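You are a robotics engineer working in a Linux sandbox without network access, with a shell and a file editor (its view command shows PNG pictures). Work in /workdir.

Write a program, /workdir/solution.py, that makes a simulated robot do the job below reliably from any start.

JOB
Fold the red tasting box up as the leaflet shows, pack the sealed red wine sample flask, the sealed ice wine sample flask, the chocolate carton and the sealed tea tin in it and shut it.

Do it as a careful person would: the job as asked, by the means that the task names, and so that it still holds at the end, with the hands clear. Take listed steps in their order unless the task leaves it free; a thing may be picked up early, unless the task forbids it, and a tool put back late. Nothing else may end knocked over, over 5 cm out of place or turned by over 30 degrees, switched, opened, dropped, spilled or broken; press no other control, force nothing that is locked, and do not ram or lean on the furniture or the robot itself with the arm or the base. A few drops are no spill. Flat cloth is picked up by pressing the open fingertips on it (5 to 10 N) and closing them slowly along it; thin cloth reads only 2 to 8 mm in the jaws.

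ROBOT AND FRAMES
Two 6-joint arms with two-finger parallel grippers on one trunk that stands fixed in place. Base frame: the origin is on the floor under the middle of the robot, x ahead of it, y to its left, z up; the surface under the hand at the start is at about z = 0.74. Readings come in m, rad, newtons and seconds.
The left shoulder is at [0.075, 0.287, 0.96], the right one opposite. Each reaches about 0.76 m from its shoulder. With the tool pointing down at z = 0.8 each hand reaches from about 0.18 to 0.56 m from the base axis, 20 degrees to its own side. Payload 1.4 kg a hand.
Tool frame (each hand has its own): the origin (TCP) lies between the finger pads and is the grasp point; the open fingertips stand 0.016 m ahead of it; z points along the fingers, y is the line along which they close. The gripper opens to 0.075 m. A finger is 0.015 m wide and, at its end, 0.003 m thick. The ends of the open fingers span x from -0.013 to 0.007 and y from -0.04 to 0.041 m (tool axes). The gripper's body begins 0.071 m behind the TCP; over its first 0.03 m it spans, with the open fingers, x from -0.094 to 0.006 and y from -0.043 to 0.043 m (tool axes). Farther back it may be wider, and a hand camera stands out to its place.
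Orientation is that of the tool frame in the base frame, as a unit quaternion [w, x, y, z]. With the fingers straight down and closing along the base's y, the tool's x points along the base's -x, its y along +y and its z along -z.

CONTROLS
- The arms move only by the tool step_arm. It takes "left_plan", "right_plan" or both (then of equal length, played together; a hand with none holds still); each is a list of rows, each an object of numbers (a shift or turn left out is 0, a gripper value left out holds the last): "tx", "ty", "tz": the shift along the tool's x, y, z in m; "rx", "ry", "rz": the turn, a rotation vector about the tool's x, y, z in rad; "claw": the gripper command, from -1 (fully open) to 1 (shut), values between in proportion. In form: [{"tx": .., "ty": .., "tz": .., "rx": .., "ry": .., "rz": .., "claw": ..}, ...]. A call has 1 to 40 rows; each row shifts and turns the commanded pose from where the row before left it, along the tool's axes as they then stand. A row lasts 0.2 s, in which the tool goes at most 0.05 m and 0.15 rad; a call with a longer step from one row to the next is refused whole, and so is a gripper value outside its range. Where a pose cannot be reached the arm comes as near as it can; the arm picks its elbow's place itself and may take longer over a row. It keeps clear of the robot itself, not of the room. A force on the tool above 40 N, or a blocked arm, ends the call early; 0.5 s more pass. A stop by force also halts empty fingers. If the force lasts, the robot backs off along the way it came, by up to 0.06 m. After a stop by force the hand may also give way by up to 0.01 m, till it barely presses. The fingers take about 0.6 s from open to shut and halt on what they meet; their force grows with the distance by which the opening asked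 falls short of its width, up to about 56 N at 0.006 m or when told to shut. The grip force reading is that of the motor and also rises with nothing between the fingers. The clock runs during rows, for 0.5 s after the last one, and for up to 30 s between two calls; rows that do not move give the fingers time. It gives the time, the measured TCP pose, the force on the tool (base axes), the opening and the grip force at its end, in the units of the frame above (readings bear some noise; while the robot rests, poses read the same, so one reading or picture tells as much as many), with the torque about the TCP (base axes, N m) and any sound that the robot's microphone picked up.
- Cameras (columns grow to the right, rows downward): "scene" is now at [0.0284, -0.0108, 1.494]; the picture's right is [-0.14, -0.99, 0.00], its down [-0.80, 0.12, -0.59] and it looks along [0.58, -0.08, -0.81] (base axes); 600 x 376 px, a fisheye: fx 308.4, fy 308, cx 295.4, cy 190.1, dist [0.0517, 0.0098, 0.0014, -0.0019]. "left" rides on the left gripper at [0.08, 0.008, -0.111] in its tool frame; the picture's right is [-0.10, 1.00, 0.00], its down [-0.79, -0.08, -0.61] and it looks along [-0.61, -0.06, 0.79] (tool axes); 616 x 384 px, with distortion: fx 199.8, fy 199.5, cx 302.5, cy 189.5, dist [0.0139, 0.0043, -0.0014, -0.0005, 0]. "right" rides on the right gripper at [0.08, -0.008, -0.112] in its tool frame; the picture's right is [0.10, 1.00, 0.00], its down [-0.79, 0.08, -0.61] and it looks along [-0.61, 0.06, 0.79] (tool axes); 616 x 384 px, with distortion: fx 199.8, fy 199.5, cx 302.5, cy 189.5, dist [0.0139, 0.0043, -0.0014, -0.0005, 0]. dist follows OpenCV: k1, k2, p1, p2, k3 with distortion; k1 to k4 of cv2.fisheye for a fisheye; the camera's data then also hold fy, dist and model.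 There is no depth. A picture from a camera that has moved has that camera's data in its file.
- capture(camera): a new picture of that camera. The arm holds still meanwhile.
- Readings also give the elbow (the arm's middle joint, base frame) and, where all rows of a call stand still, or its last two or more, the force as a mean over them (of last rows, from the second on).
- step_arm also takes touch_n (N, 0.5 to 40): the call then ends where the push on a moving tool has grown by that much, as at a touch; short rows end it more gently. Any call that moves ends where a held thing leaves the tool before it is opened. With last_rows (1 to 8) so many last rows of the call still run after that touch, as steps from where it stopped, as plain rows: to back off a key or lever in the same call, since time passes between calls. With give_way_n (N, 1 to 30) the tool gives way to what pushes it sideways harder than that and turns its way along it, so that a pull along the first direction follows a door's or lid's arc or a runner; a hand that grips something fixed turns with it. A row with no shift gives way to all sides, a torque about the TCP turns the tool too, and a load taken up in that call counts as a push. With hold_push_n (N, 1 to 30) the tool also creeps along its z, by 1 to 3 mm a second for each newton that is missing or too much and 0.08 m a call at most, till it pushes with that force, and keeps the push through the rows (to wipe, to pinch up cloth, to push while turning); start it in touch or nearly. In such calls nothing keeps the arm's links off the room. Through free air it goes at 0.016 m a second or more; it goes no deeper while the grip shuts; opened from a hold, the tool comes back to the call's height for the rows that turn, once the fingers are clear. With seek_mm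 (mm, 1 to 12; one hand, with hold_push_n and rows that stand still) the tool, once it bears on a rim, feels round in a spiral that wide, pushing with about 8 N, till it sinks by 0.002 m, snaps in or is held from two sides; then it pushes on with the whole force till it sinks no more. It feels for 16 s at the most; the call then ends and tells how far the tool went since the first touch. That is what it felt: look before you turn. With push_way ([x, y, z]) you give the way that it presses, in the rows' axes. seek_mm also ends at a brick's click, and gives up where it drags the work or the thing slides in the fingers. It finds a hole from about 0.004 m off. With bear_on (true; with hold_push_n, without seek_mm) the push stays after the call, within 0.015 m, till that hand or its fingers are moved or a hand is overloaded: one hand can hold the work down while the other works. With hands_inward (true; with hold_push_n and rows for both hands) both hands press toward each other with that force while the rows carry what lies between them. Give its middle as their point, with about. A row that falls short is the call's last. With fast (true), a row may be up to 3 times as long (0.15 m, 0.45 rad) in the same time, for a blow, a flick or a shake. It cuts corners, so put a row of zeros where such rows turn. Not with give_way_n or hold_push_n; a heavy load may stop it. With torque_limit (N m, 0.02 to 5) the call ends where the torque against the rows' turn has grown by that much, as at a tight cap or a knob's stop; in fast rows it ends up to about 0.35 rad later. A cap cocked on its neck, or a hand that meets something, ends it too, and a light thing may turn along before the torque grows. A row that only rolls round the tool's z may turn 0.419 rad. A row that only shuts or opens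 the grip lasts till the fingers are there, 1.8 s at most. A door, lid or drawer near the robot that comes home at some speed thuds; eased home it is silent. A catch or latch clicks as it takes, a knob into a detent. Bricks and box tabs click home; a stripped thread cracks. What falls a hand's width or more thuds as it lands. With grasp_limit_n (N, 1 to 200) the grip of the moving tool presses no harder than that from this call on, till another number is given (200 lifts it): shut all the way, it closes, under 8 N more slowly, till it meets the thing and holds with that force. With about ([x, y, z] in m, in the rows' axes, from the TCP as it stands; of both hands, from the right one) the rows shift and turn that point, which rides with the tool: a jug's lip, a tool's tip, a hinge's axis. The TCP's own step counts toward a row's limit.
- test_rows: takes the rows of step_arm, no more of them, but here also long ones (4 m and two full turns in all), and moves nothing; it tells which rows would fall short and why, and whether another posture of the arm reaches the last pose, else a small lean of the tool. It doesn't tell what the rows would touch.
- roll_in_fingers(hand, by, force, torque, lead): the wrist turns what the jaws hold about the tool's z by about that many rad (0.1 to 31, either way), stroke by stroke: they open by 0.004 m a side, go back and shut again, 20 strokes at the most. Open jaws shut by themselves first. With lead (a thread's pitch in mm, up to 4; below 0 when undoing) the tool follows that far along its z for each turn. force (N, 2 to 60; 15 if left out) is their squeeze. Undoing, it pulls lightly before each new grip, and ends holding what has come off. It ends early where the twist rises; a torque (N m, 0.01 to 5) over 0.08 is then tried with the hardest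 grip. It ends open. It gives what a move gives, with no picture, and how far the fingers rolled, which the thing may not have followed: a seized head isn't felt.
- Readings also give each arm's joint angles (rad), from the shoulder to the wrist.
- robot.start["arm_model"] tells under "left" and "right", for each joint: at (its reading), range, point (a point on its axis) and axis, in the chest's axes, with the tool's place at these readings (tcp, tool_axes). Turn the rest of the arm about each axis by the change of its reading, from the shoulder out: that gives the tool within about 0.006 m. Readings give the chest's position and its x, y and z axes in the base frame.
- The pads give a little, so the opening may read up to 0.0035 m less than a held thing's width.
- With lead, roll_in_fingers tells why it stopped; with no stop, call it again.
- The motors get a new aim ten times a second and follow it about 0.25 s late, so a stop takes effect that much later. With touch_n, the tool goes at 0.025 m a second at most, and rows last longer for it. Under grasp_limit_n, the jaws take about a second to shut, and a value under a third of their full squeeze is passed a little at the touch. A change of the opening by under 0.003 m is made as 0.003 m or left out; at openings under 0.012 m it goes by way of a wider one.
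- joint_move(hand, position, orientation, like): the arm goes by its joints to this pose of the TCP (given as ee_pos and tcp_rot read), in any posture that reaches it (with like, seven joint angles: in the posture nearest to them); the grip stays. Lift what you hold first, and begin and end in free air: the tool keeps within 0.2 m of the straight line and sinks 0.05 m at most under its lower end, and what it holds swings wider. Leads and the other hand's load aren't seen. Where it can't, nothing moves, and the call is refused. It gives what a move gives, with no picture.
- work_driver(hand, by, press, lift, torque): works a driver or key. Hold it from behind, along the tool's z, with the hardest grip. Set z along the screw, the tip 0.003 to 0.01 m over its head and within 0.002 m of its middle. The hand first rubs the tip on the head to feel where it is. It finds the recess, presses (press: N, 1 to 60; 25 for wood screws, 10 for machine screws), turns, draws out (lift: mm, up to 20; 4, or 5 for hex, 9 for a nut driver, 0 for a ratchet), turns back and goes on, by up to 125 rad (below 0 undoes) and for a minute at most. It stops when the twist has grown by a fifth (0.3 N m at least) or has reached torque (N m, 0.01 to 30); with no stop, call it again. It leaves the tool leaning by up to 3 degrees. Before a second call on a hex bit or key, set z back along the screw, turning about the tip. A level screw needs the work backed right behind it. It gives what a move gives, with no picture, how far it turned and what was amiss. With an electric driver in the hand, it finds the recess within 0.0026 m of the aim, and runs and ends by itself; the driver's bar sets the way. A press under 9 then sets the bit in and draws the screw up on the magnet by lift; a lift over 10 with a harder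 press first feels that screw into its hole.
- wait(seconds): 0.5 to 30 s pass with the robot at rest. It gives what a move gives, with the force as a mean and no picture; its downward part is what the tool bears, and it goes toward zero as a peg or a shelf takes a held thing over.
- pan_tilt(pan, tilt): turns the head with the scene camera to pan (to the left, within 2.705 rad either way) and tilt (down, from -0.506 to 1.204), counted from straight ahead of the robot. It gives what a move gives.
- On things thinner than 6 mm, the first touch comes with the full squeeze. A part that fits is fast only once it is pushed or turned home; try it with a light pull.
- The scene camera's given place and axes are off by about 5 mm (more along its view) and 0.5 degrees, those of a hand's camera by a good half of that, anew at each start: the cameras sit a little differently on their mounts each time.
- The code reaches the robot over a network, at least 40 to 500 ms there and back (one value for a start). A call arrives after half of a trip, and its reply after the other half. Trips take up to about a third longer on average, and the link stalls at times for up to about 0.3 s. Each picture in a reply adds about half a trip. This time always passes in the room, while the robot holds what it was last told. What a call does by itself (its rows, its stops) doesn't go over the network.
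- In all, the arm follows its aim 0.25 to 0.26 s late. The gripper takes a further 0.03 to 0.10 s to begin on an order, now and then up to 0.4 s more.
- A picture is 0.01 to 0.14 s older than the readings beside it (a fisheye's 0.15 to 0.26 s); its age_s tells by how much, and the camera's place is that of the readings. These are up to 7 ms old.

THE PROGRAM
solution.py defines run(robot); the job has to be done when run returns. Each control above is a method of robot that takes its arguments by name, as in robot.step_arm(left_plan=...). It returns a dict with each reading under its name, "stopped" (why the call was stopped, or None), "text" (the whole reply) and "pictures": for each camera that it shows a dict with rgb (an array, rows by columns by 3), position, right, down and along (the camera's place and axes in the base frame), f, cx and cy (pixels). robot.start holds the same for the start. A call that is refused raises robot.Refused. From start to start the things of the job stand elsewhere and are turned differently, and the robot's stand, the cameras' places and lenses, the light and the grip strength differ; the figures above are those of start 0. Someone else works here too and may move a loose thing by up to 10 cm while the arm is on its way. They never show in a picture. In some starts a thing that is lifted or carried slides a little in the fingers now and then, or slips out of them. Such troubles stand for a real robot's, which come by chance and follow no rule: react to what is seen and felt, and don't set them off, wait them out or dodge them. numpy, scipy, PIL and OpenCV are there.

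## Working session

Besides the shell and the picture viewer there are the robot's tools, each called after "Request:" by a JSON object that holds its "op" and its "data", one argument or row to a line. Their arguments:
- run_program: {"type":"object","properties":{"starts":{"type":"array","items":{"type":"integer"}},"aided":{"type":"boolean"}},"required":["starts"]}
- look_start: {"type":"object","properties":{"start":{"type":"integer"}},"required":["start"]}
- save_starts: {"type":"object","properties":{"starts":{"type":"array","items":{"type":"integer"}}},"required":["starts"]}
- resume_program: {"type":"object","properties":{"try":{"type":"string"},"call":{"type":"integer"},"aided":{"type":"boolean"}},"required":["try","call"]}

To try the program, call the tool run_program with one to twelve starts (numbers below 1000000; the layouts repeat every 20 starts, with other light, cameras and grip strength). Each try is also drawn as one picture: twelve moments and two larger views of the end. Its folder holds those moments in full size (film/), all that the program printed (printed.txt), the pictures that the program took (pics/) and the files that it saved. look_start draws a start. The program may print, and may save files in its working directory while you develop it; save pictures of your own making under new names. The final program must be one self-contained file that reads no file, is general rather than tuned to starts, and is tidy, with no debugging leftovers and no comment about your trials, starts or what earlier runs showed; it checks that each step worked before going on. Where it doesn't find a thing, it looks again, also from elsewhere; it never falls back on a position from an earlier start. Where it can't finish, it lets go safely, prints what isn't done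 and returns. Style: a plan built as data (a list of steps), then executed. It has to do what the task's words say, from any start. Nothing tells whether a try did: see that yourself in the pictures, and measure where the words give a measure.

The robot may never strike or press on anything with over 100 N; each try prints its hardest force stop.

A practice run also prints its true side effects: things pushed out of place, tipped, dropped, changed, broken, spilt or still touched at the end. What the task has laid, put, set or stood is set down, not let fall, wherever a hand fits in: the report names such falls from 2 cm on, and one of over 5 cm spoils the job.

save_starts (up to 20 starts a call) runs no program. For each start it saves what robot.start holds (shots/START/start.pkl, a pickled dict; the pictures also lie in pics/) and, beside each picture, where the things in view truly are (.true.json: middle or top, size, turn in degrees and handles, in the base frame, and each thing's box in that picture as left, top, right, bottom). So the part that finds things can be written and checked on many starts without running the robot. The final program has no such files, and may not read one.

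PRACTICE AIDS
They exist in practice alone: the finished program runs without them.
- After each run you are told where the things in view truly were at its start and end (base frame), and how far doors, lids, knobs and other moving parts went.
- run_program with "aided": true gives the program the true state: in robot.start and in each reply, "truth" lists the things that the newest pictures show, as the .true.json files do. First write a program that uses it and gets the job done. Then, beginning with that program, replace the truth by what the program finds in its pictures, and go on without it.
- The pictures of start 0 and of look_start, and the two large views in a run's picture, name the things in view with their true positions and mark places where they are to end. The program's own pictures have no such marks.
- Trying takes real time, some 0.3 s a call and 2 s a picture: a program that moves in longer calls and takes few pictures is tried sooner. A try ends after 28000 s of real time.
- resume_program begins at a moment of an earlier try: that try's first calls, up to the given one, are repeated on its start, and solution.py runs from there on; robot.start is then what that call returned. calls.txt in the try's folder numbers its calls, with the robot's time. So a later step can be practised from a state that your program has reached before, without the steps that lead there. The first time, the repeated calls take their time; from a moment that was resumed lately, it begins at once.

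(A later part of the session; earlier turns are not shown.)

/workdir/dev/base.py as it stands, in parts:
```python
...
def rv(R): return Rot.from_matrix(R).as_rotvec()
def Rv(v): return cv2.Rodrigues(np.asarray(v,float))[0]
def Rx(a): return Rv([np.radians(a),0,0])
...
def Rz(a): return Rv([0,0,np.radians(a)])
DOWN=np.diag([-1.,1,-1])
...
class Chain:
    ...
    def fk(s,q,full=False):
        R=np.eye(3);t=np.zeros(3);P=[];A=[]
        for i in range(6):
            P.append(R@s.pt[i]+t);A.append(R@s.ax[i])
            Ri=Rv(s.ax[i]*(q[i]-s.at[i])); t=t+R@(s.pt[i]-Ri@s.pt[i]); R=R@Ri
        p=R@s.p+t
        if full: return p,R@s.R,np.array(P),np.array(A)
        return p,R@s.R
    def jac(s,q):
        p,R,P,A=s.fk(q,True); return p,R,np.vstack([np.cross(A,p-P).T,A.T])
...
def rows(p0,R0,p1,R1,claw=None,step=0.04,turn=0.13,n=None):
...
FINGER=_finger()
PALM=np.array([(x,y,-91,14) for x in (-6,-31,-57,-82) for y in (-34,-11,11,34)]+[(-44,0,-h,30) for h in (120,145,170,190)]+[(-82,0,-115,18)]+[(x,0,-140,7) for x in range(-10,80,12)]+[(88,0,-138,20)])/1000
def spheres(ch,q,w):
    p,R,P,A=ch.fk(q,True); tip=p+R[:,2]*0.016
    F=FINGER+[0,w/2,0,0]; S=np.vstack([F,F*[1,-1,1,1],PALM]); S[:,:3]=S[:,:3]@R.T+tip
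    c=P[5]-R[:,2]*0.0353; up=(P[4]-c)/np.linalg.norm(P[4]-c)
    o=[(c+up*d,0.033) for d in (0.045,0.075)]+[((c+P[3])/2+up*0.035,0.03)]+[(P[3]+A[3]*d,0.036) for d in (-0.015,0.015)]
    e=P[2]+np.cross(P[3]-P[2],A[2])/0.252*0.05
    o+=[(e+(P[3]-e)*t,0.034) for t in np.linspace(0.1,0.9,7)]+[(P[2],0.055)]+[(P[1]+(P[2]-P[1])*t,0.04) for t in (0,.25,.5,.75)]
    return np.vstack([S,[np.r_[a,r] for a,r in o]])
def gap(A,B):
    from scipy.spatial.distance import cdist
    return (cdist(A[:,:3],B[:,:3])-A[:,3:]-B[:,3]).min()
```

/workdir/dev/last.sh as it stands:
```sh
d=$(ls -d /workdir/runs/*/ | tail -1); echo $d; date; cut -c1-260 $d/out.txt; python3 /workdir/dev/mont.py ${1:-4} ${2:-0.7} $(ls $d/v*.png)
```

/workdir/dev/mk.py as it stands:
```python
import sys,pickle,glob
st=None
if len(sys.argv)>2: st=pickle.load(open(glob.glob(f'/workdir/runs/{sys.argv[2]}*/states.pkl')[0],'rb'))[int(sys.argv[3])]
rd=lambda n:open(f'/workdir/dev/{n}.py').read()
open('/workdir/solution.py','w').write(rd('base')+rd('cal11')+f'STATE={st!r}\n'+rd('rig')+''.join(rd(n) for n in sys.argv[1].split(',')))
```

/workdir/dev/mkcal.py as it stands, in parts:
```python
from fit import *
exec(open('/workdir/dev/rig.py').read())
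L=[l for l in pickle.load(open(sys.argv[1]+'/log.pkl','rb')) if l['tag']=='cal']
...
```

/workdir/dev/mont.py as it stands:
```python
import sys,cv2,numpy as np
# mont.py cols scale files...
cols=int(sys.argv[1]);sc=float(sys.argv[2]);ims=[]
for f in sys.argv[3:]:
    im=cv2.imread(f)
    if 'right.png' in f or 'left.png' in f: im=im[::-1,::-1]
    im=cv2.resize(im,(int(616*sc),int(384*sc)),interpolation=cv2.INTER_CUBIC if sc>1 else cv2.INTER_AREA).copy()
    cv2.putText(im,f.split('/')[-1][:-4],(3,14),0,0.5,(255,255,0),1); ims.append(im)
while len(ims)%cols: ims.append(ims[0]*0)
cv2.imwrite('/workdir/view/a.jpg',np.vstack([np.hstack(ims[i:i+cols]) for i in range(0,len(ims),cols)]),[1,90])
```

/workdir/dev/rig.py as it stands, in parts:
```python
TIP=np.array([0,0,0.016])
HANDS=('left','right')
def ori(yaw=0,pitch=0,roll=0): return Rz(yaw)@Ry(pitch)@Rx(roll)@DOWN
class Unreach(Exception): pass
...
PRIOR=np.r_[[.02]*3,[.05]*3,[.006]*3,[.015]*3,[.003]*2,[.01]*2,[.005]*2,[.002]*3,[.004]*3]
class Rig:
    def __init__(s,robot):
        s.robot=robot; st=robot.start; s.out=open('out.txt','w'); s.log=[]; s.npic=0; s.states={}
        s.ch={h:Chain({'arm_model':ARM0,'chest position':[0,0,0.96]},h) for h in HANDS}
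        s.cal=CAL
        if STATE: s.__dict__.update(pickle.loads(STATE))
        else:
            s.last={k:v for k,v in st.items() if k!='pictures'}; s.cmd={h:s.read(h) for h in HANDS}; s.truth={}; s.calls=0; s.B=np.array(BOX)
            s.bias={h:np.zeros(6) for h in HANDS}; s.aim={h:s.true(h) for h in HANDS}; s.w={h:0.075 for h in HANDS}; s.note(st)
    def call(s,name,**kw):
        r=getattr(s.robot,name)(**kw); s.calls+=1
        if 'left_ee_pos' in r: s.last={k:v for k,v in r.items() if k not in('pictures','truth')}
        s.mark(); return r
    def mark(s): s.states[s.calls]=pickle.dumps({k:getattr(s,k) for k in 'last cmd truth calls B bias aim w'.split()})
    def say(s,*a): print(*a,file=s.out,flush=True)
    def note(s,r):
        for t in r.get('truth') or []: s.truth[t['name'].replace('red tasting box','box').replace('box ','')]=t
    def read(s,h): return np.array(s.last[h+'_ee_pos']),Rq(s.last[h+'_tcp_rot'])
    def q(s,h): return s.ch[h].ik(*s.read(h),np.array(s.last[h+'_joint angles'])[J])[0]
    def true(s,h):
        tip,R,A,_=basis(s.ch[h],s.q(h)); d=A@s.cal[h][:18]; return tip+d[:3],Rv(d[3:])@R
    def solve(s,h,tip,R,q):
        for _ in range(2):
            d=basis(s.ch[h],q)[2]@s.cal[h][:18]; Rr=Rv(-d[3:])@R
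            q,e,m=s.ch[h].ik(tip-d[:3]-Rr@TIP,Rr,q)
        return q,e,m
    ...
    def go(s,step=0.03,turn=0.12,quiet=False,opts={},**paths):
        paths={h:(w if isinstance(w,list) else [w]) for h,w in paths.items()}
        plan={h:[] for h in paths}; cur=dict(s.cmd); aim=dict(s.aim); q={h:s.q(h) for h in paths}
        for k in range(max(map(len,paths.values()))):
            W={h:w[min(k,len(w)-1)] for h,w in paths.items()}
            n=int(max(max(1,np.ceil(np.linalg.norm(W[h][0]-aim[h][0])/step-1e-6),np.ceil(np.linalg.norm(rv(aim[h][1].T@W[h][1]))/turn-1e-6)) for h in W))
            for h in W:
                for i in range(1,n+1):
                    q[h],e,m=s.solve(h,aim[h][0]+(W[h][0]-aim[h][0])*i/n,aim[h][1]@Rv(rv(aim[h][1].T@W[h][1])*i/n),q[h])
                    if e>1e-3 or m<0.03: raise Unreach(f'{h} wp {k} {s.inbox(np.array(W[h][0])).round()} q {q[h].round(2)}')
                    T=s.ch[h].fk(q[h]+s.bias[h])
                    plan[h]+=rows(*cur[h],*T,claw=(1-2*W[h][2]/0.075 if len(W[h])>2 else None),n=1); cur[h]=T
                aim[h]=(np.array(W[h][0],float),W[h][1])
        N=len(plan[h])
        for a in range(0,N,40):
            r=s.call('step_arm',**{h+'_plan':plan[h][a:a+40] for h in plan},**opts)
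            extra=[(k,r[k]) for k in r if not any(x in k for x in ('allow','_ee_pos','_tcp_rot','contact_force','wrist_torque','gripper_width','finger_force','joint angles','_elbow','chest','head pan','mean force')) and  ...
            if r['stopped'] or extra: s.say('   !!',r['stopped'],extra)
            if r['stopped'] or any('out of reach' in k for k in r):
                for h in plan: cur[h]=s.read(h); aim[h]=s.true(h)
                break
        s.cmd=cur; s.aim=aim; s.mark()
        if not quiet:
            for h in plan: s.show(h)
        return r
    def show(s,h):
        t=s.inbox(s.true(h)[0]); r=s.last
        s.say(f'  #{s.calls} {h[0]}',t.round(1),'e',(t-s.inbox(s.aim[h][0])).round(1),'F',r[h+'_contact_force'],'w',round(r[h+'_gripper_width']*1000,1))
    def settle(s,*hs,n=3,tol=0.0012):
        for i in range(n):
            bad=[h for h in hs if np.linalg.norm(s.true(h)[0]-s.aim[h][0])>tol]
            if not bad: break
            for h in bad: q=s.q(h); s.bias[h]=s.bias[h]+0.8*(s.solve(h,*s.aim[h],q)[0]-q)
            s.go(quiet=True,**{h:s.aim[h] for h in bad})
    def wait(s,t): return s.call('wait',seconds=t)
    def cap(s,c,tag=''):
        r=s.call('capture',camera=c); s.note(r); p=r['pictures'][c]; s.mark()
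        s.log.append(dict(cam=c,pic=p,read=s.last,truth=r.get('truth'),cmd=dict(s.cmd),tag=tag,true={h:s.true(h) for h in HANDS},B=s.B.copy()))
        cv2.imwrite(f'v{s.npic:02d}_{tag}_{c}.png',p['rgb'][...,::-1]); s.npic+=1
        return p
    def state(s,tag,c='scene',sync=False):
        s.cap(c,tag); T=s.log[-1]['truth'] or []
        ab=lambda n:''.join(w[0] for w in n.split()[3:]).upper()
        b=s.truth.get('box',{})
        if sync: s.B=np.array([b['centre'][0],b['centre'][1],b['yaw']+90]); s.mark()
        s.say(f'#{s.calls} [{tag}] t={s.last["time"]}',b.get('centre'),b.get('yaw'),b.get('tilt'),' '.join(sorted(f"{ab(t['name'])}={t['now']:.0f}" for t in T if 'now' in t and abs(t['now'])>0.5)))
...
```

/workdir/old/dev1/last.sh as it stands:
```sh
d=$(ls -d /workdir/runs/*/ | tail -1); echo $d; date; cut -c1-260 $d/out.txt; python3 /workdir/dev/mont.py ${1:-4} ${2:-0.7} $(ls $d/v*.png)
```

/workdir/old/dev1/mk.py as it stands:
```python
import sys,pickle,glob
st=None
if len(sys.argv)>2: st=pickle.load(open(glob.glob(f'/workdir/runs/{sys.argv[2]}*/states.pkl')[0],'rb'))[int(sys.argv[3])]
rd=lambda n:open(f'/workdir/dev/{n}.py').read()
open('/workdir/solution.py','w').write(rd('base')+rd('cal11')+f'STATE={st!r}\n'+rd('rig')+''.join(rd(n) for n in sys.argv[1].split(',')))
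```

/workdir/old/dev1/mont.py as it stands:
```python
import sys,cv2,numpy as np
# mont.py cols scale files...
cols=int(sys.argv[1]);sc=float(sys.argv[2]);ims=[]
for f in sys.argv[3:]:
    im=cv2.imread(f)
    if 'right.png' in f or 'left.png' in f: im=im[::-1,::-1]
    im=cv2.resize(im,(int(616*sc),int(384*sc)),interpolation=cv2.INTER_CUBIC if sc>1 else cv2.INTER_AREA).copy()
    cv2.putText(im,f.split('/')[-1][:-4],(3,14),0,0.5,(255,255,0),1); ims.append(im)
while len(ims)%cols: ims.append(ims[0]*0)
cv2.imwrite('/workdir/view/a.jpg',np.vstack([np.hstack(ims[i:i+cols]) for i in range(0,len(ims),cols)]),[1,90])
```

View /workdir/view/a.jpg

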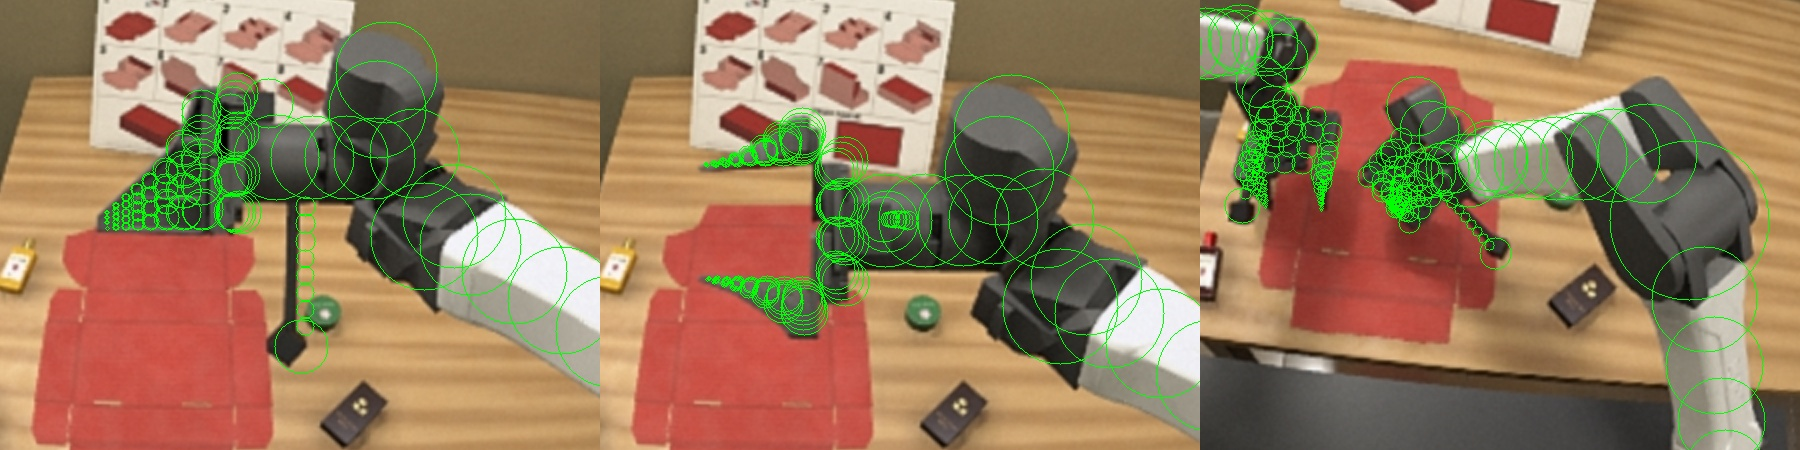

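```bash
cd /workdir
sed -i 's/(x,0,-140,7)/(x,0,-134,7)/; s/(88,0,-138,20)/(88,0,-135,20)/' dev/base.py
python3 - <<'E'
s=open('dev/rig.py').read()
a=s.index('    def P(s'); b=s.index('        N=len(plan[h])')
s=s[:a]+'''    def P(s,p,R,w=None,at=(0,0,0),F=(0,0,0)):
        Rb=Rz(s.B[2]); R=Rb@R; F=Rb@F; r=R@np.array(at)/1000
        return (np.array([s.B[0],s.B[1],0.74])+Rb@np.array(p)/1000-r,R,None if w is None else w/1000,np.r_[F,np.cross(r,F)])
    def inbox(s,p): return (Rz(-s.B[2])@(p-[s.B[0],s.B[1],0.74])*1000)
    def go(s,step=0.03,turn=0.11,quiet=False,opts={},**paths):
        paths={h:(w if isinstance(w,list) else [w]) for h,w in paths.items()}
        plan={h:[] for h in paths}; cur=dict(s.cmd); aim=dict(s.aim); q={h:s.q(h) for h in HANDS}; low=1
        for k in range(max(map(len,paths.values()))):
            W={h:w[min(k,len(w)-1)] for h,w in paths.items()}
            W={h:(w[0],w[1],aim[h][2] if w[2] is None else w[2],w[3]) for h,w in W.items()}
            n=int(max(max(1,np.ceil(np.linalg.norm(W[h][0]-aim[h][0])/step-1e-6),np.ceil(np.linalg.norm(W[h][3]-aim[h][3])/2),np.ceil(np.linalg.norm(rv(aim[h][1].T@W[h][1]))/turn-1e-6)) for h in W))
            for i in range(1,n+1):
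                for h in W:
                    mix=lambda j:aim[h][j]+(W[h][j]-aim[h][j])*i/n
                    q[h],e,m=s.solve(h,mix(0),aim[h][1]@Rv(rv(aim[h][1].T@W[h][1])*i/n),q[h])
                    qc=q[h]+s.bias[h]+s.ch[h].jac(q[h])[2].T@(mix(3)+np.r_[0,0,0,np.cross(W[h][1]@TIP,mix(3)[:3])])/STIFF
                    m=min((qc-s.ch[h].lim[:,0]).min(),(s.ch[h].lim[:,1]-qc).min())
                    if e>1e-3 or m<0.012: raise Unreach(f'{h} wp {k} {s.inbox(np.array(W[h][0])).round()} q {qc.round(2)}')
                    T=s.ch[h].fk(qc)
                    plan[h]+=rows(*cur[h],*T,claw=float(np.clip(1-2*mix(2)/0.075,-1,1)),n=1); cur[h]=T
                low=min(low,gap(*[spheres(s.ch[h],q[h],(W[h][2]*i+aim[h][2]*(n-i))/n if h in W else aim[h][2]) for h in HANDS]))
            aim.update(W)
        if low<0.008: s.say('   gap',round(low*1000))
'''+s[b:]
s=s.replace("s.aim={h:s.true(h) for h in HANDS}","s.aim={h:s.true(h)+(0.075,np.zeros(6)) for h in HANDS}").replace("aim[h]=s.true(h)\n","aim[h]=s.true(h)+(aim[h][2],np.zeros(6))\n").replace("*s.aim[h],q)","*s.aim[h][:2],q)")
s=s.replace("class Rig:","STIFF=np.array([75,70,75,12,11,10.])\ndef angles(T):\n    ab=lambda n:''.join(w[0] for w in n.split()[3:]).upper()\n    return ' '.join(sorted(f\"{ab(t['name'])}={t['now']:.0f}\" for t in T or [] if 'now' in t and abs(t['now'])>0.5))+''.join(f\" {t['centre']} {t['yaw']} {t['tilt']}\" for t in T or [] if t['name']=='red tasting box')\nclass Rig:")
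s=s.replace("        s.mark(); return r","        s.T=r.get('truth'); s.note(r); s.mark(); return r").replace("*1000,1))\n    def settle","*1000,1),angles(s.T))\n    def settle")
open('dev/rig.py','w').write(s)
E
cat > dev/e3.py <<'E'
def main(g):
    P=g.P
    g.call('pan_tilt',pan=0.1,tilt=1.1)
    Rr=ori(20,-10,30)
    g.go(left=P((0,150,100),DOWN,40),right=P((0,-50,100),Rr,0),quiet=True)
    g.go(left=P((0,150,20),DOWN,40),right=P((0,-50,10),Rr,0),quiet=True); g.settle('left','right')
    g.go(step=0.008,right=[P((0,-50,2),Rr,0),P((0,-50,2),Rr,0,F=(0,0,-16))]); g.state('hold','left',sync=True)
    for name,R,w,at,f in (('pad0',ori(0,0,-3),40,(0,20,0),4),('pad10',ori(0,0,-10),40,(0,20,0),4),('pad10',ori(0,0,-10),40,(0,20,0),7),('pad25',ori(0,0,-25),40,(0,20,0),4),('pad45',ori(0,0,-45),40,(0,20,0),4),('shut0',ori(0,0,0),0,(0,-2,0),4),('shut-15',ori(0,0,15),0,(0,-2,0),4)):
        g.say(name,f)
        g.go(left=[P((0,170,70),R,w,at),P((0,170,8),R,w,at)],quiet=True); g.settle('left')
        g.go(step=0.004,left=[P((0,164,0),R,w,at,(0,0,-2)),P((0,157,0),R,w,at,(0,-f,-1.5))],right=[g.aim['right'],P((0,-50,2),Rr,0,F=(0,f*0.5,-16))])
        g.cap('left',name)
        for a in (5,10,15,20):
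            c,s=np.cos(np.radians(a)),np.sin(np.radians(a))
            g.go(step=0.004,left=P((0,106+51*c,51*s),R,w,at,(0,-f*c,-f*s+1)))
        g.cap('left',name)
        g.go(left=P((0,175,20),R,w,at),right=P((0,-50,2),Rr,0,F=(0,0,-16)),quiet=True); g.state('free','left',sync=True)
        g.go(left=[P((0,175,50),DOWN,0),P((0,140,50),DOWN,0),P((0,140,0),DOWN,0,F=(0,0,-3)),P((0,140,50),DOWN,0)])
E
python3 dev/mk.py e3
```

```text
(no output)
```

Request:
{"op": "run_program", "data": {
  "starts": [11],
  "aided": true
}}

```text
start 11: the program ran to its end; ended at 105 s after 99 calls; force stops 0; side effects: tasting box is still touched; picture: runs/007_start11/film.png
truly, at the start (base frame, m): red tasting box middle [0.402, 0.047, 0.741], turned -89.0 degrees; sealed red wine sample flask middle [0.308, 0.283, 0.75], turned -85.0 degrees; red tasting box inside top [0.404, 0.047, 0.742], turned -89.0 degrees; sealed ice wine sample flask middle [0.555, 0.259, 0.75], turned -101.0 degrees; chocolate carton middle [0.324, -0.217, 0.75], turned 43.0 degrees; sealed tea tin middle [0.478, -0.19, 0.751], turned 95.0 degrees; red tasting box left front ear middle [0.31, 0.178, 0.741], turned to -0.0 degrees (shut 90.0, open 0.0); red tasting box front wall middle [0.312, 0.047, 0.741], turned to -0.0 degrees (shut 90.0, open 0.0); red tasting box wall top middle [0.283, 0.046, 0.741], turned to -0.0 degrees (shut 90.0, open 0.0); red tasting box inner wall middle [0.255, 0.046, 0.741], turned to -0.0 degrees (shut 90.0, open 0.0); red tasting box left side middle [0.401, 0.179, 0.741], turned to 0.0 degrees (shut 90.0, open 0.0); red tasting box right front ear middle [0.312, -0.085, 0.741], turned to -0.0 degrees (shut 90.0, open 0.0); red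 tasting box right side middle [0.404, -0.085, 0.741], turned to 0.0 degrees (shut 90.0, open 0.0); red tasting box left back ear middle [0.491, 0.18, 0.741], turned to 0.0 degrees (shut 90.0, open 0.0); red tasting box back wall middle [0.493, 0.048, 0.741], turned to -0.0 degrees (shut 90.0, open 0.0); red tasting box right back ear middle [0.494, -0.084, 0.741], turned to 0.0 degrees (shut 90.0, open 0.0)
truly, at the end (base frame, m): red tasting box middle [0.402, 0.047, 0.741], turned -89.0 degrees; sealed red wine sample flask middle [0.308, 0.283, 0.75], turned -85.0 degrees; red tasting box inside top [0.403, 0.047, 0.742], turned -89.0 degrees; sealed ice wine sample flask middle [0.555, 0.259, 0.75], turned -101.0 degrees; chocolate carton middle [0.324, -0.217, 0.75], turned 43.0 degrees; sealed tea tin middle [0.478, -0.19, 0.751], turned 95.0 degrees; red tasting box left side middle [0.401, 0.179, 0.741], turned to -0.0 degrees (shut 90.0, open 0.0); red tasting box right side middle [0.404, -0.085, 0.741], turned to 0.0 degrees (shut 90.0, open 0.0); red tasting box left front ear middle [0.31, 0.178, 0.741], turned to 0.4 degrees (shut 90.0, open 0.0); red tasting box front wall middle [0.312, 0.046, 0.741], turned to 0.0 degrees (shut 90.0, open 0.0); red tasting box back wall middle [0.493, 0.048, 0.741], turned to 0.0 degrees (shut 90.0, open 0.0); red tasting box left back ear middle [0.491, 0.18, 0.742], turned to 1.2 degrees (shut 90.0, open 0.0); red tasting box right front ear middle [0.312, -0.085, 0.741], turned to 0.0 degrees (shut 90.0, open 0.0); red tasting box right back ear middle [0.493, -0.084, 0.741], turned to 0.0 degrees (shut 90.0, open 0.0); red tasting box wall top middle [0.283, 0.046, 0.741], turned to -0.0 degrees (shut 90.0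, open 0.0); red tasting box inner wall middle [0.255, 0.046, 0.741], turned to -0.0 degrees (shut 90.0, open 0.0)
truly, parts that move: red tasting box left front ear turns from 90 (shut) to 0 (open) degrees: -0 at the start, -0 to 0.4 on the way, 0.4 at the end; red tasting box front wall turns from 90 (shut) to 0 (open) degrees: -0 at the start, -0 to -0 on the way, 0 at the end; red tasting box wall top turns from 90 (shut) to 0 (open) degrees: -0 at the start, -0 to -0 on the way, -0 at the end; red tasting box inner wall turns from 90 (shut) to 0 (open) degrees: -0 at the start, -0 to -0 on the way, -0 at the end; red tasting box left side turns from 90 (shut) to 0 (open) degrees: 0 at the start, 0 to 9.8 on the way, -0 at the end; red tasting box right front ear turns from 90 (shut) to 0 (open) degrees: -0 at the start, -0 to -0 on the way, 0 at the end; red tasting box right side turns from 90 (shut) to 0 (open) degrees: 0 at the start, 0 to 0 on the way, 0 at the end; red tasting box left back ear turns from 90 (shut) to 0 (open) degrees: 0 at the start, 0 to 1.3 on the way, 1.2 at the end
```

```bash
cd /workdir && sh dev/last.sh 6 0.45
```

```text
/workdir/runs/007_start11/
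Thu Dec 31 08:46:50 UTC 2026
  #6 r [ -1.8 -53.1  -1.3] e [-1.8 -3.1 -3.3] F [0.1, 0.8, 18.3] w 0.0  [0.402, 0.047, 0.741] -89.0 0
#7 [hold] t=8.9 [0.402, 0.047, 0.741] -89.0 0 
pad0 4
  #10 l [  0.2 134.7   1.9] e [ 0.2 -2.3  0.8] F [-0.1, 4.0, 0.9] w 40.3  [0.402, 0.047, 0.741] -89.0 0
  #10 r [ -3.1 -50.5  -0.9] e [-3.1 -0.5 -2.9] F [-0.9, -1.0, 17.2] w 0.0  [0.402, 0.047, 0.741] -89.0 0
  #12 l [  0.3 135.1   3.4] e [ 0.3 -1.7 -2.1] F [-0.4, 3.7, -0.7] w 40.3 LS=1 [0.402, 0.047, 0.741] -89.0 0
  #13 l [  0.1 135.    5.8] e [ 0.1 -1.2 -4.1] F [-0.5, 3.3, -0.7] w 40.3 LS=4 [0.402, 0.047, 0.741] -89.0 0
  #14 l [ -3.  124.3  11.2] e [ -3. -11.  -3.] F [0.7, -1.2, -0.7] w 40.0  [0.402, 0.047, 0.741] -89.0 0
  #15 l [  0.2 119.6  15.8] e [  0.2 -14.3  -2.7] F [-1.0, 0.1, -0.7] w 40.0  [0.402, 0.047, 0.741] -89.0 0
#18 [free] t=18.6 [0.402, 0.047, 0.741] -89.0 0 
  #19 l [ -2.7 143.3  46.6] e [-2.7  3.3 -3.4] F [1.2, -0.5, -1.0] w 0.0  [0.402, 0.047, 0.741] -89.0 0
pad10 4
  #22 l [ -1.4 135.    4.8] e [-1.4 -2.3  1.3] F [-0.9, 4.9, 2.1] w 40.3  [0.402, 0.047, 0.741] -89.0 0
  #22 r [ -3.4 -50.8  -0.9] e [-3.4 -0.8 -2.9] F [-1.0, -2.0, 16.7] w 0.0  [0.402, 0.047, 0.741] -89.0 0
  #24 l [  0.  124.3   9.4] e [  0.  -12.8   1.5] F [0.8, -0.4, -0.3] w 40.2  [0.402, 0.047, 0.741] -89.0 0
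  #25 l [  0.3 119.5  13. ] e [  0.3 -17.    0.6] F [-2.4, 1.7, 1.0] w 40.2  [0.402, 0.047, 0.741] -89.0 0
  #26 l [  0.2 119.5  15.3] e [  0.2 -16.   -1.4] F [-0.2, -0.2, -0.4] w 40.2  [0.402, 0.047, 0.741] -89.0 0
  #27 l [ -0.3 119.   18.6] e [ -0.3 -15.2  -2.3] F [0.7, -0.5, -1.1] w 40.2  [0.402, 0.047, 0.741] -89.0 0
#30 [free] t=30.6 [0.402, 0.047, 0.741] -89.0 0 
  #31 l [ -1.2 142.   45.7] e [-1.2  2.  -4.3] F [0.0, 0.6, -2.6] w 0.0  [0.402, 0.047, 0.741] -89.0 0
pad10 7
  #36 l [  0.1 134.3   5.3] e [ 0.1 -3.   1.8] F [-0.8, 6.8, 0.5] w 41.0  [0.402, 0.047, 0.741] -89.0 0
  #36 r [ -3.3 -50.4  -0.5] e [-3.3 -0.4 -2.5] F [0.9, -2.6, 17.0] w 0.0  [0.402, 0.047, 0.741] -89.0 0
  #38 l [ -0.1 134.4   7.5] e [-0.1 -2.7 -0.5] F [-0.7, 5.7, -0.5] w 41.0 LS=2 [0.402, 0.047, 0.741] -89.0 0
  #39 l [ -1.8 109.5  16.6] e [ -1.8 -27.    4.2] F [0.4, 0.3, -0.4] w 40.3 LS=1 [0.402, 0.047, 0.741] -89.0 0
  #40 l [  3.  107.6  20.3] e [  3.  -28.    3.6] F [0.4, -0.1, 0.3] w 40.3 LS=1 [0.402, 0.047, 0.741] -89.0 0
  #41 l [  2.1 106.6  22.1] e [  2.1 -27.7   1.2] F [-0.5, 1.0, -1.0] w 40.3 LS=1 [0.402, 0.047, 0.741] -89.0 0
#44 [free] t=44.9 [0.402, 0.047, 0.741] -89.0 0 LS=1
  #45 l [  2.8 142.8  48.3] e [ 2.8  2.8 -1.7] F [4.5, -1.7, -1.9] w 0.0 LS=1 [0.402, 0.047, 0.741] -89.0 0
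pad25 4
  #50 l [  1.9 137.   10.7] e [ 1.9 -1.9  2.2] F [-3.2, 3.9, 3.3] w 40.6  [0.402, 0.047, 0.741] -89.0 0
  #50 r [ -3.4 -50.9  -0.8] e [-3.4 -0.9 -2.8] F [0.2, -1.8, 14.7] w 0.0  [0.402, 0.047, 0.741] -89.0 0
  #52 l [  1.3 136.   12.4] e [ 1.3 -2.7 -0.5] F [-1.2, 4.9, 0.8] w 40.6  [0.402, 0.047, 0.741] -89.0 0
  #53 l [ -0.9 124.4  18.7] e [ -0.9 -13.7   1.4] F [0.4, -0.3, -1.1] w 40.3 LS=1 [0.402, 0.047, 0.741] -89.0 0
  #54 l [ -0.5 122.8  22.6] e [ -0.5 -14.4   0.9] F [0.2, 0.1, -0.7] w 40.3 LS=1 [0.402, 0.047, 0.741] -89.0 0
  #55 l [  0.2 122.4  26.3] e [  0.2 -13.4   0.4] F [-0.1, 0.3, -0.5] w 40.3 LS=1 [0.402, 0.047, 0.741] -89.0 0
#58 [free] t=59.3 [0.402, 0.047, 0.741] -89.0 0 LS=1
  #59 l [ -2.1 139.8  46.8] e [-2.1 -0.2 -3.2] F [3.0, -0.6, -1.1] w 0.0 LS=1 [0.402, 0.047, 0.741] -89.0 0
pad45 4
  #64 l [  2.9 141.6  17.6] e [ 2.9 -1.3  3.5] F [0.8, 5.4, 3.6] w 39.7 LS=1 [0.402, 0.047, 0.741] -89.0 0
  #64 r [ -3.3 -50.7  -1. ] e [-3.3 -0.7 -3. ] F [0.5, -2.2, 17.3] w 0.0 LS=1 [0.402, 0.047, 0.741] -89.0 0
  #66 l [  0.8 141.6  18.6] e [ 0.8 -1.1  0. ] F [1.0, 4.9, -0.7] w 39.8 LS=1 [0.402, 0.047, 0.741] -89.0 0
  #67 l [ -1.7 132.7  24.4] e [-1.7 -9.4  1.4] F [-2.0, -0.7, -0.5] w 39.7  [0.402, 0.047, 0.741] -89.0 0
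  #68 l [ -1.  130.4  29.9] e [ -1.  -10.8   2.6] F [2.0, 1.2, -1.7] w 39.7  [0.402, 0.047, 0.741] -89.0 0
  #69 l [ -1.5 130.4  32.2] e [-1.5 -9.3  0.6] F [1.2, -0.2, -1.0] w 39.7  [0.402, 0.047, 0.741] -89.0 0
#72 [free] t=74.5 [0.402, 0.047, 0.741] -89.0 0 
  #73 l [ -0.3 141.5  45.9] e [-0.3  1.5 -4.1] F [-1.0, -0.5, -1.1] w 0.0  [0.402, 0.047, 0.741] -89.0 0
shut0 4
  #77 l [  0.7 157.2   0. ] e [ 0.7 -1.8  0. ] F [-3.2, 4.4, 2.4] w 0.0  [0.402, 0.047, 0.741] -89.0 0
  #77 r [ -3.2 -50.6  -0.6] e [-3.2 -0.6 -2.6] F [1.7, -1.7, 16.0] w 0.0  [0.402, 0.047, 0.741] -89.0 0
  #79 l [  0.9 157.5   1.9] e [ 0.9 -1.3 -2.5] F [2.3, 4.3, -1.5] w 0.0 LS=1 [0.402, 0.047, 0.741] -89.0 0
  #80 l [  0.7 157.2   4.1] e [ 0.7 -1.  -4.8] F [2.1, 2.8, -1.2] w 0.0 LS=4 [0.402, 0.047, 0.741] -89.0 0
  #81 l [  0.4 157.    6.6] e [ 0.4 -0.3 -6.6] F [-2.3, 2.7, -1.5] w 0.0 LS=7 [0.402, 0.047, 0.741] -89.0 0
  #82 l [  3.4 141.   14.7] e [  3.4 -14.9  -2.7] F [-1.8, 0.6, 0.3] w 0.0  [0.402, 0.047, 0.741] -89.0 0
#85 [free] t=88.6 [0.402, 0.047, 0.741] -89.0 0 
  #86 l [  0.2 142.9  44.7] e [ 0.2  2.9 -5.3] F [-3.4, 1.2, -1.1] w 0.0 LBE=1 [0.402, 0.047, 0.741] -89.0 0
shut-15 4
  #90 l [ -0.6 157.1   0.2] e [-0.6 -1.8 -0.3] F [-3.3, 4.9, 1.1] w 0.0 LBE=1 [0.402, 0.047, 0.741] -89.0 0
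  #90 r [ -3.  -50.6  -0.7] e [-3.  -0.6 -2.7] F [2.1, 0.2, 17.5] w 0.0 LBE=1 [0.402, 0.047, 0.741] -89.0 0
  #92 l [ -1.2 157.3   1.7] e [-1.2 -1.4 -3.2] F [-0.1, 3.8, -0.5] w 0.0 LBE=1 LS=1 [0.402, 0.047, 0.741] -89.0 0
  #93 l [ -1.  157.2   4.3] e [-1.  -0.9 -5.1] F [0.4, 3.8, -0.5] w 0.0 LBE=1 LS=4 [0.402, 0.047, 0.741] -89.0 0
  #94 l [ -1.1 157.4   6.5] e [-1.1  0.2 -7.2] F [-0.4, 3.6, -1.0] w 0.0 LBE=1 LS=6 [0.402, 0.047, 0.741] -89.0 0
  #95 l [ -1.2 156.5   9.5] e [-1.2  0.6 -8.4] F [0.6, 3.9, -0.7] w 0.0 LBE=1 LS=10 [0.402, 0.047, 0.741] -89.0 0
#98 [free] t=102.0 [0.402, 0.047, 0.741] -89.0 0 LBE=1
  #99 l [ -2.3 140.5  45.4] e [-2.3  0.5 -4.6] F [3.0, -0.3, -1.2] w 0.0 LBE=1 [0.402, 0.047, 0.741] -89.0 0
```

```bash
cd /workdir
python3 - <<'E'
s=open('dev/rig.py').read()
s=s.replace("""t.round(1),'e',(t-s.inbox(s.aim[h][0])).round(1),'F',r[h+'_contact_force'],'w',round(r[h+'_gripper_width']*1000,1),angles(s.T))""","""I(t),'e',I(t-s.inbox(s.aim[h][0])),'F',I(r[h+'_contact_force']),'w',round(r[h+'_gripper_width']*1000),angles(s.T))""")
s=s.replace("def angles(T)","def I(v): return ','.join(str(int(round(x))) for x in v)\ndef angles(T)")
s=s.replace("""f" {t['centre']} {t['yaw']} {t['tilt']}" for""","""f" B{I(np.array(t['centre'])*1000)},{t['yaw']+90:.0f},{t['tilt']:.0f}" for""")
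open('dev/rig.py','w').write(s)
E
cat > dev/e3.py <<'E'
def cs(a): return np.cos(np.radians(a)),np.sin(np.radians(a))
def main(g):
    P=g.P
    Rr=ori(20,-10,30); R=ori(0,0,5); at=(0,-2,0); f=5
    g.go(left=[P((0,166,8),R,0,at)],quiet=True); g.settle('left')
    g.go(step=0.004,left=[P((0,161,0),R,0,at,(0,0,-2)),P((0,157,0),R,0,at,(0,-3,-1.5)),P((0,157,0),R,0,at,(0,-2,-6)),P((0,157,0),R,0,at,(0,-f,-6))])
    g.go(step=0.01,left=[P((0,106+50*cs(a)[0],50*cs(a)[1]),R,0,at,(0,-f*cs(a)[0]-2*cs(a)[1],-f*cs(a)[1]+2*cs(a)[0])) for a in (0,10,20,30,40)])
    g.cap('left','up')
    g.go(left=P((0,175,30),R,0,at)); g.cap('left','free')
    R=ori(0,0,-25)
    g.go(left=[P((0,175,3),R,0,at)]); g.go(step=0.01,left=[P((0,150,3),R,0,at),P((0,135,15),R,0,at)])
    for v,z in ((120,25),(107,25),(90,25),(75,22),(65,10),(65,0)):
        g.go(step=0.008,left=P((0,v,z),R,0,at)); g.cap('left','fold')
        g.go(step=0.02,left=[P((0,max(v,110),40),R,0,at),P((0,160,30),R,0,at)])
    g.wait(10); g.state('later','left'); g.wait(30); g.state('later');g.wait(30); g.wait(30); g.state('later')
E
python3 dev/mk.py e3 007 7
```

```text
(no output)
```

Request:
{"op": "resume_program", "data": {
  "try": "007_start11",
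  "call": 7,
  "aided": true
}}

```text
start 11: the program ran to its end; ended at 149 s after 33 calls; force stops 0; side effects: tasting box is still touched; picture: runs/008_start11/film.png
truly, at the start (base frame, m): red tasting box middle [0.402, 0.047, 0.741], turned -89.0 degrees; sealed red wine sample flask middle [0.308, 0.283, 0.75], turned -85.0 degrees; red tasting box inside top [0.404, 0.047, 0.742], turned -89.0 degrees; sealed ice wine sample flask middle [0.555, 0.259, 0.75], turned -101.0 degrees; chocolate carton middle [0.324, -0.217, 0.75], turned 43.0 degrees; sealed tea tin middle [0.478, -0.19, 0.751], turned 95.0 degrees; red tasting box left front ear middle [0.31, 0.178, 0.741], turned to -0.0 degrees (shut 90.0, open 0.0); red tasting box front wall middle [0.312, 0.047, 0.741], turned to -0.0 degrees (shut 90.0, open 0.0); red tasting box wall top middle [0.283, 0.046, 0.741], turned to -0.0 degrees (shut 90.0, open 0.0); red tasting box inner wall middle [0.255, 0.046, 0.741], turned to -0.0 degrees (shut 90.0, open 0.0); red tasting box left side middle [0.401, 0.179, 0.741], turned to 0.0 degrees (shut 90.0, open 0.0); red tasting box right front ear middle [0.312, -0.085, 0.741], turned to -0.0 degrees (shut 90.0, open 0.0); red tasting box right side middle [0.404, -0.085, 0.741], turned to 0.0 degrees (shut 90.0, open 0.0); red tasting box left back ear middle [0.491, 0.18, 0.741], turned to 0.0 degrees (shut 90.0, open 0.0); red tasting box back wall middle [0.493, 0.048, 0.741], turned to -0.0 degrees (shut 90.0, open 0.0); red tasting box right back ear middle [0.494, -0.084, 0.741], turned to 0.0 degrees (shut 90.0, open 0.0)
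truly, at the end (base frame, m): red tasting box middle [0.402, 0.047, 0.741], turned -89.0 degrees; sealed red wine sample flask middle [0.308, 0.283, 0.75], turned -85.0 degrees; red tasting box inside top [0.404, 0.047, 0.742], turned -89.0 degrees; sealed ice wine sample flask middle [0.555, 0.259, 0.75], turned -101.0 degrees; chocolate carton middle [0.324, -0.217, 0.75], turned 43.0 degrees; sealed tea tin middle [0.478, -0.19, 0.751], turned 95.0 degrees; red tasting box left side middle [0.401, 0.179, 0.741], turned to 0.0 degrees (shut 90.0, open 0.0); red tasting box right side middle [0.404, -0.085, 0.741], turned to 0.0 degrees (shut 90.0, open 0.0); red tasting box left front ear middle [0.31, 0.178, 0.741], turned to 0.0 degrees (shut 90.0, open 0.0); red tasting box front wall middle [0.312, 0.046, 0.741], turned to 0.0 degrees (shut 90.0, open 0.0); red tasting box left back ear middle [0.491, 0.18, 0.741], turned to 0.0 degrees (shut 90.0, open 0.0); red tasting box back wall middle [0.493, 0.048, 0.741], turned to 0.0 degrees (shut 90.0, open 0.0); red tasting box right front ear middle [0.312, -0.085, 0.741], turned to -0.0 degrees (shut 90.0, open 0.0); red tasting box right back ear middle [0.494, -0.084, 0.741], turned to 0.0 degrees (shut 90.0, open 0.0); red tasting box wall top middle [0.283, 0.046, 0.741], turned to -0.0 degrees (shut 90.0, open 0.0); red tasting box inner wall middle [0.255, 0.046, 0.741], turned to -0.0 degrees (shut 90.0, open 0.0)
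truly, parts that move: red tasting box left front ear turns from 90 (shut) to 0 (open) degrees: -0 at the start, -0 to -0 on the way, 0 at the end; red tasting box front wall turns from 90 (shut) to 0 (open) degrees: -0 at the start, -0 to -0 on the way, 0 at the end; red tasting box wall top turns from 90 (shut) to 0 (open) degrees: -0 at the start, -0 to -0 on the way, -0 at the end; red tasting box inner wall turns from 90 (shut) to 0 (open) degrees: -0 at the start, -0 to -0 on the way, -0 at the end; red tasting box left side turns from 90 (shut) to 0 (open) degrees: 0 at the start, 0 to 0.1 on the way, 0 at the end; red tasting box right front ear turns from 90 (shut) to 0 (open) degrees: -0 at the start, -0 to -0 on the way, -0 at the end; red tasting box right side turns from 90 (shut) to 0 (open) degrees: 0 at the start, 0 to 0 on the way, 0 at the end; red tasting box left back ear turns from 90 (shut) to 0 (open) degrees: 0 at the start, 0 to 0 on the way, 0 at the end
```

```bash
cd /workdir && sh dev/last.sh 4 0.6
```

```text
/workdir/runs/008_start11/
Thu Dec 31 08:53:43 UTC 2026
  #9 l 1,157,0 e 1,-2,0 F 3,4,7 w 0  B402,47,741,1,0
  #10 l 2,124,25 e 2,-22,-7 F -3,2,0 w 0  B402,47,741,1,0
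  #12 l 0,179,26 e 0,2,-4 F 3,-2,-1 w 0  B402,47,741,1,0
  #14 l 0,177,2 e 0,1,-1 F 0,-1,2 w 0  B402,47,741,1,0
  #15 l -3,141,8 e -3,4,-6 F 0,0,0 w 0  B402,47,741,1,0
  #16 l -2,126,18 e -2,4,-6 F -3,0,1 w 0  B402,47,741,1,0
  #18 l 2,163,29 e 2,1,0 F 0,0,0 w 0  B402,47,741,1,0
  #19 l 0,114,24 e 0,5,0 F -2,0,0 w 0  B402,47,741,1,0
  #21 l 2,162,30 e 2,0,0 F 0,-1,0 w 0  B402,47,741,1,0
  #22 l -2,95,23 e -2,3,-1 F 0,-1,0 w 0  B402,47,741,1,0
  #24 l 2,163,28 e 2,1,-1 F -1,0,1 w 0  B402,47,741,1,0
  #25 l -1,79,20 e -1,2,-1 F -1,0,1 w 0  B402,47,741,1,0
  #27 l 1,163,28 e 1,1,-2 F 0,0,1 w 0  B402,47,741,1,0
  #28 l -1,70,9 e -1,3,0 F 0,0,1 w 0  B402,47,741,1,0
  #30 l 1,163,30 e 1,2,0 F 2,-1,-1 w 0  B402,47,741,1,0
  #31 l 1,73,3 e 1,6,4 F -4,3,3 w 0  B402,47,741,1,0
  #33 l -1,163,27 e -1,1,-2 F -2,0,0 w 0  B402,47,741,1,0
#35 [later] t=56.4 [0.402, 0.047, 0.741] -89.0 0 
#37 [later] t=87.1 [0.402, 0.047, 0.741] -89.0 0 
#40 [later] t=148.5 [0.402, 0.047, 0.741] -89.0 0 
```

```bash
cd /workdir && cat >> dev/base.py <<'E'
def cs(a): return np.cos(np.radians(a)),np.sin(np.radians(a))
E
cat > dev/e3.py <<'E'
def main(g):
    P=g.P
    V=[(f'flat{r}',ori(0,0,r),(0,-2,0),f) for r in (-10,5,15,30,45) for f in (3,7)]
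    V+=[(f'flare{p}',ori(-90,p),(-6,0,0),f) for p in (0,15) for f in (3,7)]
    V+=[(f'corner{p}',Rx(p)@ori(45),(5,-2,0),f) for p in (5,20) for f in (3,7)]
    V+=[(f'straight{p}',Rx(p)@ori(80),(6,0,0),f) for p in (0,10,25) for f in (3,7)]
    g.cap('left')
    for name,R,at,f in V:
        try:
            g.go(left=[P((0,170,30),R,0,at),P((0,168,6),R,0,at)],quiet=True); g.settle('left')
            g.go(step=0.004,quiet=True,left=[P((0,163,0),R,0,at,(0,0,-2)),P((0,157,0),R,0,at,(0,-3,-2)),P((0,157,0),R,0,at,(0,-f,-2))])
            o=[]
            for a in (0,5,10,15,20,25,30):
                c,s=cs(a)
                t,Rt=g.true('left'); t=g.inbox(t+Rt@np.array(at)/1000); A=g.truth['left side']['now']
                if t[1]<150: o.append('lost'); break
                o.append(f'{t[2]:.1f}/{51*cs(A)[1]:.1f}')
                if A>11: break
                g.go(step=0.004,quiet=True,left=P((0,106+51*c,51*s),R,0,at,(0,-f*c,-f*s+1)))
            g.go(left=P((0,175,20),R,0,at),quiet=True)
            g.say(name,f,*o,'|',angles(g.T))
        except Unreach as e: g.say(name,e)
E
python3 dev/mk.py e3 007 7
```

```text
(no output)
```

Request:
{"op": "resume_program", "data": {
  "try": "007_start11",
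  "call": 7,
  "aided": true
}}

```text
start 11: the program ran to its end; ended at 230 s after 190 calls; force stops 0; side effects: tasting box is still touched; picture: runs/009_start11/film.png
truly, at the start (base frame, m): red tasting box middle [0.402, 0.047, 0.741], turned -89.0 degrees; sealed red wine sample flask middle [0.308, 0.283, 0.75], turned -85.0 degrees; red tasting box inside top [0.404, 0.047, 0.742], turned -89.0 degrees; sealed ice wine sample flask middle [0.555, 0.259, 0.75], turned -101.0 degrees; chocolate carton middle [0.324, -0.217, 0.75], turned 43.0 degrees; sealed tea tin middle [0.478, -0.19, 0.751], turned 95.0 degrees; red tasting box left front ear middle [0.31, 0.178, 0.741], turned to -0.0 degrees (shut 90.0, open 0.0); red tasting box front wall middle [0.312, 0.047, 0.741], turned to -0.0 degrees (shut 90.0, open 0.0); red tasting box wall top middle [0.283, 0.046, 0.741], turned to -0.0 degrees (shut 90.0, open 0.0); red tasting box inner wall middle [0.255, 0.046, 0.741], turned to -0.0 degrees (shut 90.0, open 0.0); red tasting box left side middle [0.401, 0.179, 0.741], turned to 0.0 degrees (shut 90.0, open 0.0); red tasting box right front ear middle [0.312, -0.085, 0.741], turned to -0.0 degrees (shut 90.0, open 0.0); red tasting box right side middle [0.404, -0.085, 0.741], turned to 0.0 degrees (shut 90.0, open 0.0); red tasting box left back ear middle [0.491, 0.18, 0.741], turned to 0.0 degrees (shut 90.0, open 0.0); red tasting box back wall middle [0.493, 0.048, 0.741], turned to -0.0 degrees (shut 90.0, open 0.0); red tasting box right back ear middle [0.494, -0.084, 0.741], turned to 0.0 degrees (shut 90.0, open 0.0)
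truly, at the end (base frame, m): red tasting box middle [0.403, 0.045, 0.741], turned -90.0 degrees; sealed red wine sample flask middle [0.308, 0.283, 0.75], turned -85.0 degrees; red tasting box inside top [0.404, 0.045, 0.742], turned -90.0 degrees; sealed ice wine sample flask middle [0.555, 0.259, 0.75], turned -101.0 degrees; chocolate carton middle [0.324, -0.217, 0.75], turned 43.0 degrees; sealed tea tin middle [0.478, -0.19, 0.751], turned 95.0 degrees; red tasting box left side middle [0.402, 0.177, 0.741], turned to -0.0 degrees (shut 90.0, open 0.0); red tasting box right side middle [0.403, -0.087, 0.741], turned to 0.0 degrees (shut 90.0, open 0.0); red tasting box left front ear middle [0.311, 0.176, 0.741], turned to 0.0 degrees (shut 90.0, open 0.0); red tasting box left back ear middle [0.492, 0.177, 0.741], turned to 0.0 degrees (shut 90.0, open 0.0); red tasting box front wall middle [0.312, 0.045, 0.741], turned to 0.0 degrees (shut 90.0, open 0.0); red tasting box back wall middle [0.493, 0.045, 0.741], turned to 0.0 degrees (shut 90.0, open 0.0); red tasting box right front ear middle [0.312, -0.087, 0.741], turned to 0.0 degrees (shut 90.0, open 0.0); red tasting box right back ear middle [0.493, -0.086, 0.741], turned to 0.0 degrees (shut 90.0, open 0.0); red tasting box wall top middle [0.284, 0.045, 0.741], turned to -0.0 degrees (shut 90.0, open 0.0); red tasting box inner wall middle [0.256, 0.044, 0.741], turned to -0.0 degrees (shut 90.0, open 0.0)
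truly, parts that move: red tasting box left front ear turns from 90 (shut) to 0 (open) degrees: -0 at the start, -0 to -0 on the way, 0 at the end; red tasting box front wall turns from 90 (shut) to 0 (open) degrees: -0 at the start, -0 to -0 on the way, 0 at the end; red tasting box wall top turns from 90 (shut) to 0 (open) degrees: -0 at the start, -0 to -0 on the way, -0 at the end; red tasting box inner wall turns from 90 (shut) to 0 (open) degrees: -0 at the start, -0 to -0 on the way, -0 at the end; red tasting box left side turns from 90 (shut) to 0 (open) degrees: 0 at the start, 0 to 13.3 on the way, -0 at the end; red tasting box right front ear turns from 90 (shut) to 0 (open) degrees: -0 at the start, -0 to -0 on the way, 0 at the end; red tasting box right side turns from 90 (shut) to 0 (open) degrees: 0 at the start, 0 to 0 on the way, 0 at the end; red tasting box left back ear turns from 90 (shut) to 0 (open) degrees: 0 at the start, 0 to 0 on the way, 0 at the end
```

```bash
cd /workdir && sh dev/last.sh 4 0.6
```

```text
/workdir/runs/009_start11/
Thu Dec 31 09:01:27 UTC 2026
flat-10 3 0.7/-0.0 1.3/-0.0 1.4/-0.0 lost |  B402,47,741,1,0
flat-10 7 1.3/-0.0 2.0/0.0 lost |  B402,47,741,1,0
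flat5 3 -0.2/-0.0 2.0/1.8 2.2/2.0 3.5/2.9 7.5/6.9 10.6/10.1 |  B402,47,741,1,0
flat5 7 0.2/0.0 2.0/1.8 2.4/2.1 3.7/3.5 9.4/9.5 10.7/10.2 |  B402,47,741,0,0
flat15 3 -0.1/0.1 0.6/0.6 2.0/1.8 4.6/4.4 lost |  B402,47,741,0,0
flat15 7 -0.1/0.4 0.1/0.5 0.2/0.7 3.9/4.1 6.2/6.4 8.9/9.3 11.7/11.7 |  B402,47,741,0,0
flat30 3 -0.9/0.1 0.3/0.3 0.8/0.4 lost |  B402,47,741,0,0
flat30 7 -1.0/-0.0 0.1/0.7 1.1/1.9 3.4/3.8 7.2/7.7 9.2/9.4 11.1/11.7 |  B403,46,741,0,0
flat45 3 -0.3/-0.0 1.6/0.0 2.2/-0.0 lost |  B403,46,741,0,0
flat45 7 -1.3/-0.0 lost |  B402,46,741,0,0
flare0 3 0.4/0.0 2.1/1.4 3.2/0.8 lost | LS=1 B402,46,741,0,0
flare0 7 0.1/0.5 1.5/1.5 1.8/2.0 lost | LS=1 B403,46,741,0,0
flare15 3 -0.0/0.6 0.9/-0.0 lost |  B403,46,741,0,0
flare15 7 -0.3/-0.0 2.1/2.0 2.7/2.7 5.6/5.4 8.1/7.8 11.3/10.9 |  B403,46,741,0,0
corner5 3 0.3/-0.0 0.7/0.4 2.4/1.9 lost | LS=1 B403,46,741,0,0
corner5 7 0.6/0.4 1.0/0.9 1.4/1.2 3.0/3.0 6.2/6.0 8.1/7.8 10.7/10.9 |  B403,46,741,0,0
corner20 3 -0.0/-0.0 2.0/-0.0 lost |  B403,46,741,0,0
corner20 7 0.1/-0.0 lost |  B403,46,741,0,0
straight0 3 0.3/0.0 0.5/0.0 1.7/1.2 lost | LS=1 B403,46,741,0,0
straight0 7 0.8/0.4 1.5/1.2 1.5/1.2 3.2/2.8 6.6/6.2 9.9/8.9 11.0/10.6 |  B403,45,741,0,0
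straight10 3 0.8/-0.0 1.8/-0.0 lost |  B403,45,741,0,0
straight10 7 0.6/-0.0 0.8/-0.0 lost |  B403,45,741,0,0
straight25 3 -0.4/-0.0 1.1/-0.0 lost |  B403,45,741,0,0
straight25 7 0.4/-0.0 lost |  B403,45,741,0,0
```

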